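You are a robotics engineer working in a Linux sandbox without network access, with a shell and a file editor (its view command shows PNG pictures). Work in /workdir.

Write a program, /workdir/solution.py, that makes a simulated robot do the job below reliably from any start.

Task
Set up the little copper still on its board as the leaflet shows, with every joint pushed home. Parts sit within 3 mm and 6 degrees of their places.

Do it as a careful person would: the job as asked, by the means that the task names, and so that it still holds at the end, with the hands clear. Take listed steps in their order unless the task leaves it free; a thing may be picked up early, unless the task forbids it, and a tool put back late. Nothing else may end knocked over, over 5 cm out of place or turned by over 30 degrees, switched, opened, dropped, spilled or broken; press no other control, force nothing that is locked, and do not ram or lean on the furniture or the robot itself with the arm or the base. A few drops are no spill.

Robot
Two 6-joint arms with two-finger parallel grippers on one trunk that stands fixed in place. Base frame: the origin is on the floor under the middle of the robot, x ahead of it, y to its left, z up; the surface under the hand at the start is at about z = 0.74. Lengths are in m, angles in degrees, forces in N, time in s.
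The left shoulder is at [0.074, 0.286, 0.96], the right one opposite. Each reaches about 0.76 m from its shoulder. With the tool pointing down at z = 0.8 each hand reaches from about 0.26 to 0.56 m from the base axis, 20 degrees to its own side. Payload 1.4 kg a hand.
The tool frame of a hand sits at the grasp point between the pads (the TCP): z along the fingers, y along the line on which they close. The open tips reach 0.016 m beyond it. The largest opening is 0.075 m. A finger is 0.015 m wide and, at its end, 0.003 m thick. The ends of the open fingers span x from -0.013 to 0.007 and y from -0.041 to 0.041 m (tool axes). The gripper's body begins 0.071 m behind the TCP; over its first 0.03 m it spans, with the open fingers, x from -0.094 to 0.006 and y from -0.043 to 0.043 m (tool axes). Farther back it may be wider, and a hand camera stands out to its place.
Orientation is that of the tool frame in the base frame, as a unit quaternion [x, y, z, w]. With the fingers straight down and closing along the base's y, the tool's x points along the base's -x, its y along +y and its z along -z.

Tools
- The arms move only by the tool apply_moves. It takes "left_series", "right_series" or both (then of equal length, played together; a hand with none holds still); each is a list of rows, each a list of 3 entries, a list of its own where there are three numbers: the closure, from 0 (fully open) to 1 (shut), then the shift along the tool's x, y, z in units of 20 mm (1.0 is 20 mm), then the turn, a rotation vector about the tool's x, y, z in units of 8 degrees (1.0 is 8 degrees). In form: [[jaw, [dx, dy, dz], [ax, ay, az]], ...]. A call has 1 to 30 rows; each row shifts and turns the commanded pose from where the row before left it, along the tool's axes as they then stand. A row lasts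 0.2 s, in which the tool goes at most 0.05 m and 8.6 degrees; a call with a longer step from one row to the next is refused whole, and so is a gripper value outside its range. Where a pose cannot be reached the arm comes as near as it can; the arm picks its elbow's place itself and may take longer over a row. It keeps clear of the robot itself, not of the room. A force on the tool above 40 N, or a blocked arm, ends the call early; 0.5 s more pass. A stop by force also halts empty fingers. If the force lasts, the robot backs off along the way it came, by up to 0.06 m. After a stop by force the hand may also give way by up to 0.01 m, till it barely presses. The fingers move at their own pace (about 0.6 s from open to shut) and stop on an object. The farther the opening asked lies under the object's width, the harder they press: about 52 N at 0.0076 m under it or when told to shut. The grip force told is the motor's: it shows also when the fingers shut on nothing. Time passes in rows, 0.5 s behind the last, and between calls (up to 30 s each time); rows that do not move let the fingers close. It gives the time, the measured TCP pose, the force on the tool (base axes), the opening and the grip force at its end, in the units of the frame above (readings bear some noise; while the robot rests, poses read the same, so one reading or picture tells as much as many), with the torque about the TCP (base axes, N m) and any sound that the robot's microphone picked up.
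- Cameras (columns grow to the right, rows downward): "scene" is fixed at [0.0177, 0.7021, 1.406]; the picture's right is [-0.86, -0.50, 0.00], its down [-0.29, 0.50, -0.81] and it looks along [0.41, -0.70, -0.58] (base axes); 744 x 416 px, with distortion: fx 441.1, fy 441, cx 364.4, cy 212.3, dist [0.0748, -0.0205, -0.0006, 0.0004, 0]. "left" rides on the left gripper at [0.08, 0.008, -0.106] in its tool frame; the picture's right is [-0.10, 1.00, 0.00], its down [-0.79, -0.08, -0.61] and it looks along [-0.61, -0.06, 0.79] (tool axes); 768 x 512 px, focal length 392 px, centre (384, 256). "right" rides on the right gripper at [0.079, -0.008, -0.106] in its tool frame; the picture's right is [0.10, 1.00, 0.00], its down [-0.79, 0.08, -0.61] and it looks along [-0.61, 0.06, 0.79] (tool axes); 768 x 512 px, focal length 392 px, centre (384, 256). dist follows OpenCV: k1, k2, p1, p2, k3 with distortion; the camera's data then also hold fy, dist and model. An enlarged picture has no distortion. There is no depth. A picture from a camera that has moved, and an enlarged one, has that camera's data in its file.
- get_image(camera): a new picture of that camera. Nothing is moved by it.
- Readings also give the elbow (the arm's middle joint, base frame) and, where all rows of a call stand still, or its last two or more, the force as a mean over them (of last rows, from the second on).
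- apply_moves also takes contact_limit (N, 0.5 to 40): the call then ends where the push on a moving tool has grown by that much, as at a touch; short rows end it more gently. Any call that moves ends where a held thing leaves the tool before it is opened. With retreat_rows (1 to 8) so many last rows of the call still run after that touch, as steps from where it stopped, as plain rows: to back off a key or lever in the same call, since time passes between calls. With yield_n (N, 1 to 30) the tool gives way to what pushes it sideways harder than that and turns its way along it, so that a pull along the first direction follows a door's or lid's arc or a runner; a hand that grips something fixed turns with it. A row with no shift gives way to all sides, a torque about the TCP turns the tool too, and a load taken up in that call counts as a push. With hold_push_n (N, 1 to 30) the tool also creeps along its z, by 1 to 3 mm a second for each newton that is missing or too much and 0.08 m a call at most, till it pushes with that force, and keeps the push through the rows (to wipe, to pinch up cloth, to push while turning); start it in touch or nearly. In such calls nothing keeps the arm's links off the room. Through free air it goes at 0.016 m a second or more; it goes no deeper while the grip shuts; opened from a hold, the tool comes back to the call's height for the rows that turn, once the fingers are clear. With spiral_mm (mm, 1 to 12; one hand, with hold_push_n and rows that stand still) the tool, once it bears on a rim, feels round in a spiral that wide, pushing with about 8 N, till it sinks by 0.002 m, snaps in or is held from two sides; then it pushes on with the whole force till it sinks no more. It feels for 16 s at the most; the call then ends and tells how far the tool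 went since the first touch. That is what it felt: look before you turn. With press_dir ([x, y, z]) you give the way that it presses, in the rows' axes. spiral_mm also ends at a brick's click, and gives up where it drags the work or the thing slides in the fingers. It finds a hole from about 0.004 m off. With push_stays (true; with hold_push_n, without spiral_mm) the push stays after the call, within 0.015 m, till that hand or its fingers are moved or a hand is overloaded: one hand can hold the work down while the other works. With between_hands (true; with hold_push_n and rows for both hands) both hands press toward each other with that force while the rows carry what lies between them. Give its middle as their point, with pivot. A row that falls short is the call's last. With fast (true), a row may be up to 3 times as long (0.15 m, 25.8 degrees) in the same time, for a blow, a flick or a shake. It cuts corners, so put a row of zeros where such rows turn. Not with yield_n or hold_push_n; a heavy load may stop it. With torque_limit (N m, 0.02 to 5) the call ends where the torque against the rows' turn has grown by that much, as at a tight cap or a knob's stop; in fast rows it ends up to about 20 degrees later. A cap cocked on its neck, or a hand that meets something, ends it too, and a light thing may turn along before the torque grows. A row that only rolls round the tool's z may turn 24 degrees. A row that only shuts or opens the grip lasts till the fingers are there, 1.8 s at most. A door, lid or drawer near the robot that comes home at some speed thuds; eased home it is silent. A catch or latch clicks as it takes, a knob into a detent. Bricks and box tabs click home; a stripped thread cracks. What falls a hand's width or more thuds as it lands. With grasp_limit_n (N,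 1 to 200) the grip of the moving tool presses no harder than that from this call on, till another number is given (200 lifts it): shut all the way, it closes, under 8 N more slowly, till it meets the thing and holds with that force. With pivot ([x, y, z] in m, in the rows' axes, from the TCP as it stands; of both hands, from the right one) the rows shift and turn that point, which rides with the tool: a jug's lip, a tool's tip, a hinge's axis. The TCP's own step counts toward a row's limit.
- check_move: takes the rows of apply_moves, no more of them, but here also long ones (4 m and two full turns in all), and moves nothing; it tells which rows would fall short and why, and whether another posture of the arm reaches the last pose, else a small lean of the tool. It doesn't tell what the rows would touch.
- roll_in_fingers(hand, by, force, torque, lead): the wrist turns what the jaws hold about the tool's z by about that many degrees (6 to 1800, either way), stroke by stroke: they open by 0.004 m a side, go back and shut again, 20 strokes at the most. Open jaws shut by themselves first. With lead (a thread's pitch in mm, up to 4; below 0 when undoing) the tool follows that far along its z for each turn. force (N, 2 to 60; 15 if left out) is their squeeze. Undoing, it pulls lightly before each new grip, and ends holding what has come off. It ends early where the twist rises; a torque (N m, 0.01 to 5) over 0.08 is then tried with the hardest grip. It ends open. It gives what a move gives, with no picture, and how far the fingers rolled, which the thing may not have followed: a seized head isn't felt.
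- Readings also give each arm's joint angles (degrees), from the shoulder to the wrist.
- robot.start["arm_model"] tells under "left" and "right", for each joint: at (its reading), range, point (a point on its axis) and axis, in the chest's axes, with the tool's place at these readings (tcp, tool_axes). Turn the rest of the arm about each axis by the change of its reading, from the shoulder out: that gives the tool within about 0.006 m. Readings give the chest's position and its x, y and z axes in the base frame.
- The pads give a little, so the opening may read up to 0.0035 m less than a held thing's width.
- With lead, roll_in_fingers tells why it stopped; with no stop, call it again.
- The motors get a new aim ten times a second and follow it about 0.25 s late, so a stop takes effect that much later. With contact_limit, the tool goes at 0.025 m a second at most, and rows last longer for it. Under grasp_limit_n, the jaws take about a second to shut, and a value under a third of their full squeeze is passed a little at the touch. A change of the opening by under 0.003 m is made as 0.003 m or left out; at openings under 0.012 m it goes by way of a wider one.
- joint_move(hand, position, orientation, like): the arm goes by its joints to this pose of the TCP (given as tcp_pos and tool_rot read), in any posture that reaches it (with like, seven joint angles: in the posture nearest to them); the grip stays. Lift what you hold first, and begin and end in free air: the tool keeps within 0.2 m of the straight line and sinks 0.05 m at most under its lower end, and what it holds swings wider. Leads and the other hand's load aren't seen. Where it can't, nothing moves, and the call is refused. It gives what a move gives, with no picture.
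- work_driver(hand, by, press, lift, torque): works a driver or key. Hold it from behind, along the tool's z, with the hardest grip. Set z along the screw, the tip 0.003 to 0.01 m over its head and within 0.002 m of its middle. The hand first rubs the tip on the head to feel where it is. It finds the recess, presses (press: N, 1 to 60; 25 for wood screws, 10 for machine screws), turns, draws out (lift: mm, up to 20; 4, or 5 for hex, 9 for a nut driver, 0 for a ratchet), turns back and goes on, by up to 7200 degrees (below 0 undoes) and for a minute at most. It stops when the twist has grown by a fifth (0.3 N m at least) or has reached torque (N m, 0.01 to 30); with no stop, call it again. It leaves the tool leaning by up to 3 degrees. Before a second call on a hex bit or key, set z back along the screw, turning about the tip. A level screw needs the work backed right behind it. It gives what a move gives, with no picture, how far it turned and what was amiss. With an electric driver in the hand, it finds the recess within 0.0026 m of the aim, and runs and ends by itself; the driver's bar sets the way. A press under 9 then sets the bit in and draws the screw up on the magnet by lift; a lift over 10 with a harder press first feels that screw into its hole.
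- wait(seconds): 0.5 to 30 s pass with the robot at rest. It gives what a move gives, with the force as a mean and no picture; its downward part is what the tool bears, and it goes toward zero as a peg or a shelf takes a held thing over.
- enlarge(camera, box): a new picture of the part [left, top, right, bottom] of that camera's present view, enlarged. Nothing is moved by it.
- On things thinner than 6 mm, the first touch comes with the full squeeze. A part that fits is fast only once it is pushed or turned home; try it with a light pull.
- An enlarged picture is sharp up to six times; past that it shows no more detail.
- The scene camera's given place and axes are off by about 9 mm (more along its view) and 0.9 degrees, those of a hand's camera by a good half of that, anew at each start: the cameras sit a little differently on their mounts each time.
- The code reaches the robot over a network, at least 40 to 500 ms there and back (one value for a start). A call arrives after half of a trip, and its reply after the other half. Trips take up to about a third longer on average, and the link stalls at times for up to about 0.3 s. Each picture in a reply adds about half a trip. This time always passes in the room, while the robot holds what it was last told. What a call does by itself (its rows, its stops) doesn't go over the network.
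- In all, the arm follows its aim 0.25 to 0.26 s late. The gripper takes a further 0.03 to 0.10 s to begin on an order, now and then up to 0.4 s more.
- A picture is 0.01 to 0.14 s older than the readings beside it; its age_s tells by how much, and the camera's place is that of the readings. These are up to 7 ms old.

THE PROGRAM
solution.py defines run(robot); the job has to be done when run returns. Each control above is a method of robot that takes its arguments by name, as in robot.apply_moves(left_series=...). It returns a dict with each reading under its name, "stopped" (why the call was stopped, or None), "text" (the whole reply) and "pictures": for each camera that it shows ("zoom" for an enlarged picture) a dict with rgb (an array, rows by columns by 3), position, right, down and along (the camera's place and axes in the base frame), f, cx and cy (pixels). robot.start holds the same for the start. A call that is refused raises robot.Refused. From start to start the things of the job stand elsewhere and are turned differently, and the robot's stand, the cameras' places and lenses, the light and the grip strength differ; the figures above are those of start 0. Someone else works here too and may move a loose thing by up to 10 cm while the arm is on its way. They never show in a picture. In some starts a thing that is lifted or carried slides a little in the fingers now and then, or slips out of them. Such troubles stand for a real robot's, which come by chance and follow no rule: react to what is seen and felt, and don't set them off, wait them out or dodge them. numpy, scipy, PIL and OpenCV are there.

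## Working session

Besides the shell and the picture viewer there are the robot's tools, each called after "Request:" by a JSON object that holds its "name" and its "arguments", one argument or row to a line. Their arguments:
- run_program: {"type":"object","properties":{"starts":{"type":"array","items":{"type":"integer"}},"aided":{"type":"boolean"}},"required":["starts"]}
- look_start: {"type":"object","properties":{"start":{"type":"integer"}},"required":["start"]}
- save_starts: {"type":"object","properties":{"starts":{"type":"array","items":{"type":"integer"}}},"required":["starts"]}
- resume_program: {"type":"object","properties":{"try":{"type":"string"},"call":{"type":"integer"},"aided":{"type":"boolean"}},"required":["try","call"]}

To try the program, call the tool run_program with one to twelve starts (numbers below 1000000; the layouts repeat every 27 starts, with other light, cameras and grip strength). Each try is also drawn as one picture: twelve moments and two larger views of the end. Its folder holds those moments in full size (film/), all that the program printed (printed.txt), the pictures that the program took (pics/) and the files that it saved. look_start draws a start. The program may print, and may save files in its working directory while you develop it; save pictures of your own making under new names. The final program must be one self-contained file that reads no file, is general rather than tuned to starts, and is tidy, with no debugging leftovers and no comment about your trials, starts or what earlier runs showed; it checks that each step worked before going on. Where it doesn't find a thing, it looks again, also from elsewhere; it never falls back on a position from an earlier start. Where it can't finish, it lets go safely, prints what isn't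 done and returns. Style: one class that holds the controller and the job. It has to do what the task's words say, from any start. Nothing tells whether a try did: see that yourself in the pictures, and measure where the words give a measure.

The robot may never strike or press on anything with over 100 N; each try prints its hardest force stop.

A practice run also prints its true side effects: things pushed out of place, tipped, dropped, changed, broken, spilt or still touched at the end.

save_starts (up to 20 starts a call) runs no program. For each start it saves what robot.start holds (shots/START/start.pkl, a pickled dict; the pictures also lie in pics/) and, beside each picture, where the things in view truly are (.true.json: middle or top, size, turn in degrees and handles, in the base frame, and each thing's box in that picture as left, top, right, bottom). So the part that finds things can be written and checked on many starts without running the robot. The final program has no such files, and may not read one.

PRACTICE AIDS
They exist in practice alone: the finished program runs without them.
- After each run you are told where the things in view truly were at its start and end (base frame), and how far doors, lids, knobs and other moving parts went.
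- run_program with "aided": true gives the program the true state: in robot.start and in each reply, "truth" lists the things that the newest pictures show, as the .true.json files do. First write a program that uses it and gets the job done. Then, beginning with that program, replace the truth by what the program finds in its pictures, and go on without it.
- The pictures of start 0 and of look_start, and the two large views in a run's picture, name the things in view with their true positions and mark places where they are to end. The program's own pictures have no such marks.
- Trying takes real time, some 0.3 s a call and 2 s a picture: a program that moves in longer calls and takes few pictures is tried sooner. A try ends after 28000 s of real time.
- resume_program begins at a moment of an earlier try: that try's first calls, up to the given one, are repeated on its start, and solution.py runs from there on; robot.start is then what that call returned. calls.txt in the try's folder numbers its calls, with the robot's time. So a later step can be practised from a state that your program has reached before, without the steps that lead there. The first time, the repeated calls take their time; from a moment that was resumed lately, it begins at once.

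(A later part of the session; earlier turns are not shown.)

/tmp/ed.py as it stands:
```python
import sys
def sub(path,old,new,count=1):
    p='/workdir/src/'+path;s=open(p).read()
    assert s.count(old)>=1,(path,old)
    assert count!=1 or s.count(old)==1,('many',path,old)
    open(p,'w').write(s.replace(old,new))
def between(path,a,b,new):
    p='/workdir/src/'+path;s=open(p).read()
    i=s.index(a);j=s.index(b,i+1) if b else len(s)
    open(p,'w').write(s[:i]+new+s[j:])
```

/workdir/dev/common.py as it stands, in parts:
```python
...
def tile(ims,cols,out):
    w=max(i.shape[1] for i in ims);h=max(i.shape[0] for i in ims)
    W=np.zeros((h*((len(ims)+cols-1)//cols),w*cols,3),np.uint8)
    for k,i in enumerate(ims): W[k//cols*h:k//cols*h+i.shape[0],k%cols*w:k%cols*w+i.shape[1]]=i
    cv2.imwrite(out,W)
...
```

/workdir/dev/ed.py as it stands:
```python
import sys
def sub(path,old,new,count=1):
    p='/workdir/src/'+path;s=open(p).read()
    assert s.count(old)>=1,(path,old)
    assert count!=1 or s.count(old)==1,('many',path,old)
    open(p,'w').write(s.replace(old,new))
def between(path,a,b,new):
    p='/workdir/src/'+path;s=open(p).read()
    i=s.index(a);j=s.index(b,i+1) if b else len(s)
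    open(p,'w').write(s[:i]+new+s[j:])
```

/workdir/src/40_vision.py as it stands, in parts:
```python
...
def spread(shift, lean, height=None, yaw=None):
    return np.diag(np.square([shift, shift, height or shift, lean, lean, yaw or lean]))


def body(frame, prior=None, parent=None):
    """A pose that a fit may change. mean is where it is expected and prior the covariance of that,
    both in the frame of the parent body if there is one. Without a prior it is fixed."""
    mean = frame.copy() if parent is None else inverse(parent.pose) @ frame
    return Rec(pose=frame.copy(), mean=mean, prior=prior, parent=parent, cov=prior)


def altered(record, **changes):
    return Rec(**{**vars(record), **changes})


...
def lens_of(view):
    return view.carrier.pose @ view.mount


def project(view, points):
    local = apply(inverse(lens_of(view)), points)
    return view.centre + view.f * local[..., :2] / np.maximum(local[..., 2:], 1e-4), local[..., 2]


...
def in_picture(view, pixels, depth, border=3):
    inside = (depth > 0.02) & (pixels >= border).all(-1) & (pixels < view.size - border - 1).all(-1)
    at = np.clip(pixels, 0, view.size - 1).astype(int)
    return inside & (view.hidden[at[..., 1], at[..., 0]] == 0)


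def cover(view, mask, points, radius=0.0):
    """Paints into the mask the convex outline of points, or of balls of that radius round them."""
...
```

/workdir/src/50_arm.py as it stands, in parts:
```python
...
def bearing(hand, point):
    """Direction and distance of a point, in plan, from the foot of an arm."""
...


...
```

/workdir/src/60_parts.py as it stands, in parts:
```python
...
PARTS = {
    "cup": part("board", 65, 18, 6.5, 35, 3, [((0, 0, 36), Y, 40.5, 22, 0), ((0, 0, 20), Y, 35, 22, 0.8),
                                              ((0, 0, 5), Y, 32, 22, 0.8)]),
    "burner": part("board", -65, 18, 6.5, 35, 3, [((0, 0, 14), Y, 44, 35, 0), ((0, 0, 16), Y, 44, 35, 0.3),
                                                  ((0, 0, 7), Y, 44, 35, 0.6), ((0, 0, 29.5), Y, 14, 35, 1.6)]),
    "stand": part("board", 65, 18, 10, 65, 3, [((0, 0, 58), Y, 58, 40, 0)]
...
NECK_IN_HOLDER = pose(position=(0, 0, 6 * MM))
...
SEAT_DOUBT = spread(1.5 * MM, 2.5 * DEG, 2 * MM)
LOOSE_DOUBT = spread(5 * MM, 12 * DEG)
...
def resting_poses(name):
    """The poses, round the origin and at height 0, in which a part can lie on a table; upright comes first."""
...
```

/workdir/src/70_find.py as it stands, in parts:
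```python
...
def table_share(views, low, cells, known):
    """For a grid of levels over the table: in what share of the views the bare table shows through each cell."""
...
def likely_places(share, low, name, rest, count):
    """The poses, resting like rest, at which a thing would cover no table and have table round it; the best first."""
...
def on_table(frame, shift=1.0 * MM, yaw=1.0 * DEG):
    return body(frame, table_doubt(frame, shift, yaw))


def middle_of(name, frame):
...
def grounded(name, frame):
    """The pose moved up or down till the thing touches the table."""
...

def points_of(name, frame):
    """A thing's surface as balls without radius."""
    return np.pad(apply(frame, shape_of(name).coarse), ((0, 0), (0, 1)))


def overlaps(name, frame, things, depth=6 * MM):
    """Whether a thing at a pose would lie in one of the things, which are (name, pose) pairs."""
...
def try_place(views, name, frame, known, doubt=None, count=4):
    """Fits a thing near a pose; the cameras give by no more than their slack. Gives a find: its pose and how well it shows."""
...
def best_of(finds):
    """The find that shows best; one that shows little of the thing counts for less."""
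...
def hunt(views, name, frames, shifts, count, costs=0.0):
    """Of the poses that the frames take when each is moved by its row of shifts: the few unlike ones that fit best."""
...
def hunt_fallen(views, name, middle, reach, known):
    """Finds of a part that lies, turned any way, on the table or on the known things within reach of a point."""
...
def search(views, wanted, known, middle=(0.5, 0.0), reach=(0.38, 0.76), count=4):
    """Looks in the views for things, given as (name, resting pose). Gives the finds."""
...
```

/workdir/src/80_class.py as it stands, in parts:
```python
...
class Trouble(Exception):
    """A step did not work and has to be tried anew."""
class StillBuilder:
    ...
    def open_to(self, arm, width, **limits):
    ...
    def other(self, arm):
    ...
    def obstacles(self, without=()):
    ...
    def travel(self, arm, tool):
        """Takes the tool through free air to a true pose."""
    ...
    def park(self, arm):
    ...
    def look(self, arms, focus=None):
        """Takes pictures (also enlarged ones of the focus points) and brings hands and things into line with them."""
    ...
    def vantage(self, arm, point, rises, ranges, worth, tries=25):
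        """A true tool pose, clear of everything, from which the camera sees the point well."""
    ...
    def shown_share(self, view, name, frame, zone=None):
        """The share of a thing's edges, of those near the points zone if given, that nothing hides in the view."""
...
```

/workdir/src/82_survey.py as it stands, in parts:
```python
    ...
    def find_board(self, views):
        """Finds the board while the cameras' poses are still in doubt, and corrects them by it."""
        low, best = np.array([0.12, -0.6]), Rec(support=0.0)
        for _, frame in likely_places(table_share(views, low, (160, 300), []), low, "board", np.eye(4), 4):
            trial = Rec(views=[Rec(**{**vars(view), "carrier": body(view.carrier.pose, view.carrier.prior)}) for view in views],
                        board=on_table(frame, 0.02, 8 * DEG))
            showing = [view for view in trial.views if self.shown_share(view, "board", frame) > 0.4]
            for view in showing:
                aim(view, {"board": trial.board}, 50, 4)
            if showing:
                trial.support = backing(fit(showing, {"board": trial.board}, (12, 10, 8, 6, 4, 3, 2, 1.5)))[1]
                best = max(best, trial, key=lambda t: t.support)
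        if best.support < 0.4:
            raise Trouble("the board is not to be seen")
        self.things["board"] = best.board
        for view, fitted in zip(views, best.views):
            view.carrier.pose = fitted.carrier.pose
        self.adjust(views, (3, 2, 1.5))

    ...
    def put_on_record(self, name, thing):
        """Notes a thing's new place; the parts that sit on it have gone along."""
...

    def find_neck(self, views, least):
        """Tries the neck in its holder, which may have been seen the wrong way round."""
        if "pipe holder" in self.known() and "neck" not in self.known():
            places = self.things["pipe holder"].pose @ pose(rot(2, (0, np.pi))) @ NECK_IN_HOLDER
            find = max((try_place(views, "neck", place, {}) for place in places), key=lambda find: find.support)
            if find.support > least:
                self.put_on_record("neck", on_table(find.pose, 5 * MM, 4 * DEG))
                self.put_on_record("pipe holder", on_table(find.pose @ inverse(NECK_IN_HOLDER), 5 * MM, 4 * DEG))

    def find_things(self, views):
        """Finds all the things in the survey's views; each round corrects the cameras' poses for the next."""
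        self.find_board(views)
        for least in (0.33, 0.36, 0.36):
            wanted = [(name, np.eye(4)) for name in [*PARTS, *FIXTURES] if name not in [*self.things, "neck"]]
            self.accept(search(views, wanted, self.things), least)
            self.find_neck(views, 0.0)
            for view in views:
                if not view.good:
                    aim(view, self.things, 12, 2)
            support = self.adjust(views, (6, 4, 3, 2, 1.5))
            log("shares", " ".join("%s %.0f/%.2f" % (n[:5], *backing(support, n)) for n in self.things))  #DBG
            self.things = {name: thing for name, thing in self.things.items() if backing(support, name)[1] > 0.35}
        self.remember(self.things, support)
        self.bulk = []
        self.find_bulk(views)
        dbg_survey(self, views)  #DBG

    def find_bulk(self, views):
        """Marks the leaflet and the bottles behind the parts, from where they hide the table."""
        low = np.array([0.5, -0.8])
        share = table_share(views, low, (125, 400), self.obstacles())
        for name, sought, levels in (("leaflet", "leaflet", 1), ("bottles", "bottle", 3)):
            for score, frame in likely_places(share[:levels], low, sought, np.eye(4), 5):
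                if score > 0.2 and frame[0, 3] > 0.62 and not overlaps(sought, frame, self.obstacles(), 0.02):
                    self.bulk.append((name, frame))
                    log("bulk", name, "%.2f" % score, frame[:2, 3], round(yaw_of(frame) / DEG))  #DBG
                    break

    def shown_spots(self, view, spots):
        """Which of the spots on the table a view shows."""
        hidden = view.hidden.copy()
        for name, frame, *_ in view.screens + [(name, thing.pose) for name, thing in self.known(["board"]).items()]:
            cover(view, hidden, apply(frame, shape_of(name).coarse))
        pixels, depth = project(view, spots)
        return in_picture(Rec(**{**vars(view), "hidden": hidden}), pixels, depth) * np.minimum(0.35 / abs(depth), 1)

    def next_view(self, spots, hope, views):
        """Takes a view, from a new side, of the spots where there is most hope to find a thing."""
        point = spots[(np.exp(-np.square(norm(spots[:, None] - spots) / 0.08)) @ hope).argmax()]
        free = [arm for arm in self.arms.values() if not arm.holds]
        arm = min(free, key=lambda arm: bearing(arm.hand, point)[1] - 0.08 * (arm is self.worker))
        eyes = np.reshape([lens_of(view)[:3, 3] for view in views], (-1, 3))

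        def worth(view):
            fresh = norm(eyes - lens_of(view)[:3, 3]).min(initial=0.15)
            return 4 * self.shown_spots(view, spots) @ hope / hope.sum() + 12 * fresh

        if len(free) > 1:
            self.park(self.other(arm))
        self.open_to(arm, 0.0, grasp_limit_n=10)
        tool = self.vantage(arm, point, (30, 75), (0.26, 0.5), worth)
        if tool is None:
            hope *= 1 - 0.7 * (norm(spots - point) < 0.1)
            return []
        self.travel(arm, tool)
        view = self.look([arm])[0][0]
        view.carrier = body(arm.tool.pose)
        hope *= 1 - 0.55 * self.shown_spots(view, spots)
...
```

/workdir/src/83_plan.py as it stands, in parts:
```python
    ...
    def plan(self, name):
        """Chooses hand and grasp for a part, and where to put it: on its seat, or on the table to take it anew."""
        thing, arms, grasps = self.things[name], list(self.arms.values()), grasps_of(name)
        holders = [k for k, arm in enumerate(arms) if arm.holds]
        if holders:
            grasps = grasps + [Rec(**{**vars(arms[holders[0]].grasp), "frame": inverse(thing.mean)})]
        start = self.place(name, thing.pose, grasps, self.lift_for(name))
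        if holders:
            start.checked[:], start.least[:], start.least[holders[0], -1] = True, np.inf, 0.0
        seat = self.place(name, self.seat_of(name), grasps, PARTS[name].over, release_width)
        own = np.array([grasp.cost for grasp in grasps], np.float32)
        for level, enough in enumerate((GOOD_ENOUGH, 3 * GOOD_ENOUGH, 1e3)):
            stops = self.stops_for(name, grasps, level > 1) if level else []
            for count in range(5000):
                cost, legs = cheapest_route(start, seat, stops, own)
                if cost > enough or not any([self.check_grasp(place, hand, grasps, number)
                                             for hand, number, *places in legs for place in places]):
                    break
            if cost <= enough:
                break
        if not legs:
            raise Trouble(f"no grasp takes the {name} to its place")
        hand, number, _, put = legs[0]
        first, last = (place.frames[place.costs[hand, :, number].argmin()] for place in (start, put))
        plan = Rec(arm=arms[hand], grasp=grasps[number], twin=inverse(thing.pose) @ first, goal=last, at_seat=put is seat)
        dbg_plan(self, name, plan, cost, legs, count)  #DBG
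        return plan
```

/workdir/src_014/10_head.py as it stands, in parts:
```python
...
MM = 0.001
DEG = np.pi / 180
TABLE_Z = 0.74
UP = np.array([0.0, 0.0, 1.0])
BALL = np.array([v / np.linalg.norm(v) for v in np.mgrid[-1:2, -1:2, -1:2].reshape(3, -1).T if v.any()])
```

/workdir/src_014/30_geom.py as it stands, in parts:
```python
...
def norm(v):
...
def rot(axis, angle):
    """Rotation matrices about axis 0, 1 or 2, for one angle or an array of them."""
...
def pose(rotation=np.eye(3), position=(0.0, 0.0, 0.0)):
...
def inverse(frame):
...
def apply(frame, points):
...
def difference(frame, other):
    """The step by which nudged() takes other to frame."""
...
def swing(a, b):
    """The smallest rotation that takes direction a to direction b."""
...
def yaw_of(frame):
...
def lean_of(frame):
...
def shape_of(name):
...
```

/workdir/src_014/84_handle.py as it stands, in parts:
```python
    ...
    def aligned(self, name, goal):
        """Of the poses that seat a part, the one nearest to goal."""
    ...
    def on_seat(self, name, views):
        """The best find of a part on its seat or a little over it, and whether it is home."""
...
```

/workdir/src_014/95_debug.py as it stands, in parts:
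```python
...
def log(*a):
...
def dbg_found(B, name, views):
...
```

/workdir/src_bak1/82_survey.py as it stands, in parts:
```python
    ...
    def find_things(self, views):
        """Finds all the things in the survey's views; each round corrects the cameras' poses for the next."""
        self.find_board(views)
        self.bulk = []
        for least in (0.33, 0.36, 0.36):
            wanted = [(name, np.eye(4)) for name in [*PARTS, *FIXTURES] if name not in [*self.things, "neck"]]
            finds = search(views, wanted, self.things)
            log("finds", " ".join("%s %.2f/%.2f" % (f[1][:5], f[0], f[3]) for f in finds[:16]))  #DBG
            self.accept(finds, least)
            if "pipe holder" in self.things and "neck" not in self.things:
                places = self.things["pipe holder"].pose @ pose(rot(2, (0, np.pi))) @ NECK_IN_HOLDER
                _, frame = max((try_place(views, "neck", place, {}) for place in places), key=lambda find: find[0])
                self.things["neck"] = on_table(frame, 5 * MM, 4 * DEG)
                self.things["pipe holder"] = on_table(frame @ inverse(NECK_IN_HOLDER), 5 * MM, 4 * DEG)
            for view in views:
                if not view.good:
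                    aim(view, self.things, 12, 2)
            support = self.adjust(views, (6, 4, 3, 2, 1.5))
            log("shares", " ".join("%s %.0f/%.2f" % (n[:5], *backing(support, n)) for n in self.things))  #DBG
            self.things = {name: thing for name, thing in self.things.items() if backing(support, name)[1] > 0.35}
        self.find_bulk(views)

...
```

```bash
cd /workdir/dev && python3 - <<'E'
from ed import *
sub('82_survey.py','Rec(**{**vars(view), "carrier": body(view.carrier.pose, view.carrier.prior)})','altered(view, carrier=body(view.carrier.pose, view.carrier.prior))')
sub('83_plan.py','Rec(**{**vars(arms[holders[0]].grasp), "frame": inverse(thing.mean)})','altered(arms[holders[0]].grasp, frame=inverse(thing.mean))')
between('82_survey.py','    def find_neck','    def find_things','''    def in_holder(self, views):
        """The best find of the neck in its holder, which may have been seen the wrong way round."""
        places = self.things["pipe holder"].pose @ pose(rot(2, (0, np.pi))) @ NECK_IN_HOLDER
        return best_of(try_place(views, "neck", place, {}) for place in places)

''')
sub('82_survey.py','''            self.find_neck(views, 0.0)
''','''            if "pipe holder" in self.things and "neck" not in self.things:
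                neck = self.in_holder(views).pose
                self.put_on_record("neck", on_table(neck, 5 * MM, 4 * DEG))
                self.put_on_record("pipe holder", on_table(neck @ inverse(NECK_IN_HOLDER), 5 * MM, 4 * DEG))
''')
sub('82_survey.py','''        self.bulk = []
        self.find_bulk(views)
''','''        self.find_bulk(views)
        self.searching = False
''')
between('82_survey.py','    def find_bulk',None,'''    def find_bulk(self, views):
        """Finds the edge of the arms' platform, and the leaflet and the bottles from where they hide the table."""
        frames, shifts = pose(rot(2, np.arange(-4, 4.1, 0.5) * DEG), (0, 0, TABLE_Z)), np.outer(np.arange(-20, 21, 2) * MM, X)
        platform = hunt(views, "platform", frames, np.tile(shifts, (len(frames), 1, 1)), 1)[0]
        log("platform", platform[:2, 3] * 1000, yaw_of(platform) / DEG)  #DBG
        low, others = np.array([0.5, -0.8]), [(name, thing.pose) for name, thing in self.things.items()]
        self.bulk, share = [("platform", platform)], table_share(views, low, (125, 400), others)
        for name, sought, levels in (("leaflet", "leaflet", 1), ("bottles", "bottle", 3)):
            for score, frame in likely_places(share[:levels], low, sought, np.eye(4), 5):
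                if score > 0.2 and frame[0, 3] > 0.62 and not overlaps(sought, frame, self.obstacles(), 0.02):
                    self.bulk.append((name, frame))
                    log("bulk", name, "%.2f" % score, frame[:2, 3], round(yaw_of(frame) / DEG))  #DBG
                    break

    # ------------------------------------------------------------ finding a thing again

    def shown_spots(self, view, spots):
        """Which of the spots on the table a view shows."""
        hidden = view.hidden.copy()
        for name, frame, *_ in view.screens + [(name, thing.pose) for name, thing in self.known(["board"]).items()]:
            cover(view, hidden, apply(frame, shape_of(name).coarse))
        pixels, depth = project(view, spots)
        return in_picture(altered(view, hidden=hidden), pixels, depth) * np.minimum(0.35 / abs(depth), 1)

    def new_views(self, point, ranges, worth, views, focus=None):
        """Looks at a point from a side that the views so far lack. Gives a wide view, and a close one of the focus."""
        arm = min(self.arms.values(), key=lambda arm: bearing(arm.hand, point)[1] - 0.08 * (arm is self.worker))
        eyes = np.reshape([lens_of(view)[:3, 3] for view in views], (-1, 3))
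        self.park(self.other(arm))
        self.open_to(arm, 0.0, grasp_limit_n=10)
        tool = self.vantage(arm, point, (25, 75), ranges,
                            lambda view: 4 * worth(view) + 12 * norm(eyes - lens_of(view)[:3, 3]).min(initial=0.15))
        if tool is None:
            return []
        self.travel(arm, tool)
        return [altered(view, carrier=body(arm.tool.pose), slack=arm.tool.cov + spread(0.3 * MM, 0.08 * DEG))
                for view in self.look([arm], focus)[0]]

    def refind(self, name):
        """Looks for a thing that is lost or missing: round its last place first, then farther and farther off."""
        spots = np.array([(x, y, TABLE_Z + 0.01) for x in np.arange(0.17, 0.8, 0.03) for y in np.arange(-0.66, 0.67, 0.03)])
        hope, views, examined = np.full(len(spots), 0.015), [], []
        if name in self.things:
            hope += np.exp(-np.square(norm((spots - self.things[name].pose[:3, 3])[:, :2]) / 0.11))
        for arm in self.arms.values():
            self.rise(arm)
        for count in range(1, 17):
            point = spots[(np.exp(-np.square(norm(spots[:, None] - spots) / 0.08)) @ hope).argmax()]
            new = self.new_views(point, (0.26, 0.5), lambda view: self.shown_spots(view, spots) @ hope / hope.sum(), views)
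            hope *= 1 - 0.55 * (self.shown_spots(new[0], spots) if new else norm(spots - point) < 0.1)
            views += new
            if len(views) > 2 and (count < 6 or count % 2 == 0):
                tried = [(find.name, find.pose) for find in examined]
                finds = [find for find in self.seek(name, views, count < 6) if not overlaps(name, find.pose, tried, 2 * MM)]
                examined += [self.examine(best_of(finds))] if finds else []
                if examined and examined[-1].support > 0.52:
                    break
        finds = [find for find in examined if find.support > 0.4]
        if finds:
            self.note(best_of(finds))
        dbg_found(self, name, views)  #DBG
        if not finds:
            raise Trouble(f"the {name} is nowhere to be seen")

    def likely(self, finds, known):
        """The finds that show fairly well and lie where nothing else does."""
        others = [(name, thing.pose) for name, thing in known.items() if name != "pipe holder"]
        log("finds", " ".join("%.2f(%.0f)" % (f.support, lean_of(f.pose) / DEG) for f in sorted(finds, key=lambda find: -find.support)[:12]))  #DBG
        return [find for find in finds if find.support > 0.3 and not overlaps(find.name, find.pose, others)]

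    def seek(self, name, views, thorough):
        """Tries a thing in its old place, on its seat and all over the table; if thorough, also on other things near by."""
        known = self.known(self.seated if name == "board" else ())
        finds = search(views, [(name, rest) for rest in resting_poses(name)], known)
        if name in PARTS and finds:
            finds += hunt_fallen(views, name, middle_of(name, best_of(finds).pose), 0.016, known)
        if name in self.things:
            finds.append(try_place(views, name, self.things[name].pose, known, LOOSE_DOUBT if name in PARTS else None))
        if name == "neck" and "pipe holder" in known:
            finds.append(self.in_holder(views))
        if self.has_base(name):
            finds.append(self.on_seat(name, views))
        if thorough and name in PARTS and name in self.things and max(find.support for find in finds) < 0.6:
            finds += hunt_fallen(views, name, middle_of(name, self.things[name].pose), 0.072, known)
        return self.likely(finds, known)

    def examine(self, find):
        """Looks closely at a find from three sides. Gives what fits best there."""
        name, views, middle = find.name, [], middle_of(find.name, find.pose)
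        points = middle + (shape_of(name).radius + 0.01) * BALL
        for _ in range(3):
            views += self.new_views(middle, (0.22, 0.42), lambda view: self.shown_share(view, name, find.pose), views, points)
        known = self.known(self.seated if name == "board" else ())
        wide = [view for view in views if view.f < 1.2 * self.arms["left"].focal]
        finds = [try_place(wide, name, find.pose, known, find.doubt)]
        if name in PARTS:
            finds += hunt_fallen(wide, name, middle, 0.02, known)
        finds = [try_place(views, name, other.pose, known, other.doubt, 6) for other in finds]
        dbg_examined(self, views, best_of(finds))  #DBG
        return best_of(self.likely(finds, known) or [altered(find, support=0.0)])

    def has_base(self, name):
        return name in PARTS and PARTS[name].base in ["board", *self.seated] and (name != "neck" or "worm" in self.seated)

    def note(self, find):
        """Records where a thing was found: home on its base, askew on it, or lying loose."""
        name, frame = find.name, find.pose
        off = difference(frame, self.aligned(name, frame)) if self.has_base(name) else np.ones(6)
        if norm(off[:2]) < 0.02 and -5 * MM < off[2] < PARTS[name].over:
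            doubt = spread(0.5 * MM, 0.3 * DEG) if is_home(off) else SEAT_DOUBT
            self.put_on_record(name, body(frame, doubt, self.things[PARTS[name].base]))
            self.seated += [name] * (is_home(off) and name not in self.seated)
        else:
            self.put_on_record(name, on_table(levelled(name, frame), 3 * MM, 3 * DEG))
''')
sub('70_find.py','''def points_of(''','''def levelled(name, frame):
    """The pose made exact if it is nearly that of a thing standing on the table, or upside down on it."""
    level = grounded(name, pose(swing(frame[:3, 2], np.sign(frame[2, 2]) * UP) @ frame[:3, :3], frame[:3, 3]))
    return level if abs(frame[2, 2]) > np.cos(3 * DEG) and abs(level[2, 3] - frame[2, 3]) < 2 * MM else frame


def is_home(off):
    """Whether a part that is off its seat by this step counts as home."""
    return bool(norm(off[:2]) < 2.5 * MM and abs(off[2]) < 2.5 * MM and norm(off[3:]) < 4.5 * DEG)


def points_of(''')
E
```

```text
(no output)
```

```bash
cd /workdir; ls src dev; wc -l src/*.py; cat dev/build.py; cat dev/ed.py
```

```text
dev:
T0.pkl
T1.pkl
T11.pkl
T12.pkl
T13.pkl
T15.pkl
T16.pkl
T17.pkl
T19.pkl
T2.pkl
T3.pkl
T4.pkl
T6.pkl
T7.pkl
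T8.pkl
T9.pkl
build.py
collect.py
common.py
dump_looks.py
ed.py
grab.py
hough.py
kin0.py
l.sh
ortho.py
plot_layouts.py
poses15.pkl
poses5.pkl
poses9.pkl
r1.py
r2.py
r_finger.py
r_show.py
r_survey.py
refine.py
shares.py
sheet.py
show_hand.py
show_parts.py
surveys.py
t.py
t2.py
t_arm.py
t_cover.py
t_finger.py
t_gp.py
t_mount.py
t_neck.py
t_plan.py
t_poses.py
t_reach.py
t_rest.py
t_scene.py
t_why.py
truth.py

src:
10_head.py
20_shapes.py
30_geom.py
40_vision.py
50_arm.py
60_parts.py
70_find.py
80_class.py
82_survey.py
83_plan.py
84_handle.py
86_job.py
95_debug.py
    21 src/10_head.py
    84 src/20_shapes.py
   279 src/30_geom.py
   290 src/40_vision.py
   238 src/50_arm.py
   131 src/60_parts.py
   165 src/70_find.py
   316 src/80_class.py
   232 src/82_survey.py
   115 src/83_plan.py
   223 src/84_handle.py
   106 src/86_job.py
   156 src/95_debug.py
  2356 total
import glob,sys,re
def source(debug=True,extra=None,upto='99'):
    out=''
    for f in sorted(glob.glob('/workdir/src/*.py')):
        if f.split('/')[-1][:2]<=upto: out+=open(f).read()
    if not debug:
        out=re.sub(r'(?ms)^[ ]*#DBG<\n.*?#DBG>\n','',out)
        out=''.join(l for l in out.splitlines(True) if not l.rstrip().endswith('#DBG'))
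    if extra: out+='\n'+open(extra).read()
    return out
def load(upto='99',extra=None):
    import importlib.util
    import os
    p=f'/tmp/sol_{os.getpid()}.py';open(p,'w').write(source(True,extra,upto))
    sp=importlib.util.spec_from_file_location('sol',p);m=importlib.util.module_from_spec(sp);sp.loader.exec_module(m);return m
if __name__=='__main__':
    a=sys.argv[1:]
    text=source('final' not in a,next((x for x in a if x.endswith('.py')),None))
    for x in a:
        if x.endswith('.pkl'):
            import base64,zlib
            text+='\nRESUME=%r\n'%base64.b64encode(zlib.compress(open(x,'rb').read()))
    open('/workdir/solution.py','w').write(text)
import sys
def sub(path,old,new,count=1):
    p='/workdir/src/'+path;s=open(p).read()
    assert s.count(old)>=1,(path,old)
    assert count!=1 or s.count(old)==1,('many',path,old)
    open(p,'w').write(s.replace(old,new))
def between(path,a,b,new):
    p='/workdir/src/'+path;s=open(p).read()
    i=s.index(a);j=s.index(b,i+1) if b else len(s)
    open(p,'w').write(s[:i]+new+s[j:])
```

```bash
cd /workdir; cat src/0*.py src/1*.py src/2*.py 2>/dev/null | head -700
```

```text
"""Sets up the copper still on its board, in the order of the leaflet.

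The arms' readings are only roughly right, so the work is guided by sight: shape models
of the parts are fitted to the edges in the pictures, together with the cameras' poses.
One hand holds a part while the other hand's camera watches it being lined up.
"""
from contextlib import contextmanager
from functools import lru_cache
from types import SimpleNamespace as Rec

import cv2
import numpy as np
from scipy.linalg import block_diag
from scipy.spatial import ConvexHull
from scipy.spatial.transform import Rotation

MM = 0.001
DEG = np.pi / 180
TABLE_Z = 0.74
UP = np.array([0.0, 0.0, 1.0])
BALL = np.array([v / np.linalg.norm(v) for v in np.mgrid[-1:2, -1:2, -1:2].reshape(3, -1).T if v.any()])

# Shapes, in mm, with the origin under the middle of the foot. A lathe is (centre, outline as
# radius and height, rounding of its edges); a box is (low corner, high corner, rounding).
SHAPES = {
    "board": [
        ("box", (-128, -62, 0), (128, 62, 16.6), 1.8),
        ("lathe", (-65, 0), [(52.1, 16), (52.1, 24.5), (49.4, 24.5), (48, 22.7), (48, 16)], 0.3),
        ("lathe", (-65, 0), [(26.1, 16), (26.1, 24.5), (24.1, 24.5), (22.9, 22.8), (22.9, 16)], 0.3),
        ("lathe", (65, 0), [(20.1, 16), (20.1, 24.5), (18.1, 24.5), (16.9, 22.9), (16.9, 16)], 0.3),
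        ("lathe", (27, 0), [(0, 16), (4, 16), (4, 25.7), (2, 28), (0, 28)], 0.3),
        ("lathe", (103, 0), [(0, 16), (4, 16), (4, 25.7), (2, 28), (0, 28)], 0.3)],
    "burner": [
        ("lathe", (0, 0), [(0, 0), (21, 0), (22, 1), (22, 19), (17, 23), (7, 23), (7, 29), (3, 29), (3, 35), (0, 35)], 0.3)],
    "cup": [
        ("lathe", (0, 0), [(0, 0), (15.2, 0), (16, 1), (16, 8), (19.8, 40.4), (20.4, 40.4), (20.4, 42.3), (16.4, 42.3),
                           (16.4, 40), (13, 4), (0, 4)], 0.4)],
    "furnace": [
        ("lathe", (0, 0), [(44, 0), (46, 0), (47, 1), (47, 46), (51, 46), (51, 52), (46, 52), (44, 50.2)], 0.5)],
    "stand": [
        ("box", (-46, -29, 52), (46, 29, 64), 0.7),
        ("box", (-46, -29, 0), (-30, 29, 52), 0.7),
        ("box", (30, -29, 0), (46, 29, 52), 0.7),
        ("hole", (0, 0), [(20.8, 52), (22, 52), (22, 64), (20.8, 64)], 0.2)],
    "boiler": [
        ("lathe", (0, 0), [(0, 0), (41, 0), (43, 2), (43, 8), (48, 8), (48, 11), (50.2, 17.3), (52.5, 24.3), (53.4, 30.2),
                           (52.3, 36.5), (50.1, 43.6), (47, 48.7), (41.8, 53.4), (35, 58.5), (28, 63), (28, 76), (25, 76),
                           (25, 60.6), (20, 60.6), (20, 58), (48, 40), (40, 4), (0, 4)], 0.4)],
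    "tub": [
        ("lathe", (0, 0), [(0, 0), (18.5, 0), (20, 1.5), (20, 7.4), (36.8, 7.4), (36.8, 73.5), (39, 73.5), (39, 76.9),
                           (34, 76.9), (34, 11.3), (5, 11.3), (5, 20.2), (3.3, 21.9), (0, 21.9)], 0.4)],
    "sieve": [
        ("lathe", (0, 0), [(0, 0), (23.2, 0), (24.2, 1), (24.2, 3.3), (23.2, 4.1), (4, 4.1), (4, 18), (7, 18), (7, 31.9),
                           (0, 31.9)], 0.3)],
    "worm": [
        ("lathe", (0, 0), [(5.5, 0), (18, 0), (18, 12), (5.5, 12)], 0.4),
        ("coil", (0, 0), [(14.5, 16), (22.2, 16), (22.2, 63), (14.5, 63)], 3.5),
        ("lathe", (0, 0), [(0, 67), (10.5, 67), (10.5, 82.2), (8.4, 82.2), (6.5, 80.3), (6.5, 70), (0, 70)], 0.4)],
    "dome": [
        ("lathe", (0, 0), [(21, 0), (23.2, 0), (24.5, 1.3), (24.5, 8), (29, 8), (29, 11), (25, 11), (27.7, 15.2),
                           (29.5, 19.6), (30, 23.6), (29.1, 28.6), (27.6, 33.4), (24.8, 37.6), (19.5, 42), (10.5, 49),
                           (10.5, 61), (8.4, 61), (6.5, 59.1), (6.5, 49), (0, 49), (0, 45), (21, 30)], 0.4)],
    "neck": [
        ("lathe", (-65, 0), [(0, 21), (5, 21), (6, 22), (6, 33), (0, 33)], 0.3),
        ("lathe", (65, 0), [(0, 0), (5, 0), (6, 1), (6, 12), (0, 12)], 0.3),
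        ("tube", [(-65, 33), (-65, 43), (-64, 49.5), (-59.8, 53.9), (-53, 54.1), (55.1, 37.6), (61.1, 34.3), (64.3, 28.2),
                  (65, 22), (65, 12)], 6.0),
        ("lathe", (-43.2, 0), [(0, 53), (7, 53), (7, 72.9), (5, 72.9), (3.5, 71.5), (3.5, 60), (0, 60)], 0.3)],
    "thermometer": [
        ("lathe", (0, 0), [(0, 0), (2.4, 0), (3.2, 0.8), (3.2, 13), (15, 13), (15, 24), (0, 24)], 0.5)],
    "pipe holder": [
        ("box", (-84, -22, 0), (84, 22, 18), 0.7),
        ("box", (-84, -22, 18), (-46, 22, 39), 0.7)],
    "block": [
        ("box", (-18, -18, 0), (18, 18, 18), 0.7),
        ("hole", (0, 0), [(4, 4), (5.5, 4), (5.5, 18), (4, 18)], 0.2)],
    "leaflet": [
        ("hull", [(x, y, z) for x in (-210, 210) for y, z in ((-96, 0), (90, 0), (90, 265), (65, 265))], 0.0)],
    "bottle": [
        ("lathe", (0, 0), [(0, 0), (36, 0), (36, 170), (0, 170)], 1.0)],
    "bottles": [
        ("lathe", centre, [(0, 0), (48, 0), (48, 200), (28, 280), (0, 280)], 1.0) for centre in ((0, 0), (18, 90))],
    "platform": [
        ("box", (-162, -435, 54.5), (162, 435, 117.5), 1.0)],
    "haze": [
        ("lathe", (0, 0), [(0, -300), (130, -300), (130, 85), (0, 85)], 0.0)],
    "unknown": [
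        ("box", (150, -900, 0), (900, 900, 100), 0.0),
        ("box", (660, -900, 100), (900, 900, 280), 0.0)],
    "palm": [
        ("box", (-96, -44, -85), (6, 44, -59), 0.0),
        ("box", (-94, -16, -104), (-70, 16, -85), 0.0),
        ("lathe", (-44, 0), [(0, -196), (30, -196), (30, -85), (0, -85)], 0.0)],
    "lens": [
        ("box", (-15, -12, -127), (75, 12, -115), 0.0),
        ("box", (68, -22, -131), (97, 22, -102), 0.0)],
}

# A finger, in the tool's axes with its pad at y = 0: cross-sections as (z, x back, x front, y inner, y outer).
FINGER = [(16, -6.8, 3.6, 0.0, 2.6), (13, -9.7, 5.0, 0.0, 2.8), (6, -15.7, 5.2, 0.0, 3.8), (-2, -21.7, 5.5, 0.0, 5.1),
          (-12, -29.3, 5.5, 0.3, 6.9), (-22, -37.0, 6.0, 0.7, 10.5), (-32, -51.6, 6.0, 1.0, 14.8),
          (-42, -75.0, 6.0, 1.5, 19.1), (-50, -97.0, 6.0, 2.0, 22.1), (-59, -98.0, 6.0, 2.0, 23.5)]
for _name, _sign in (("finger+", 1), ("finger-", -1)):
    SHAPES[_name] = [("hull", [(x, _sign * y, s[0]) for s in pair for x in s[1:3] for y in s[3:5]], 0.0)
                     for pair in zip(FINGER, FINGER[1:])]
```

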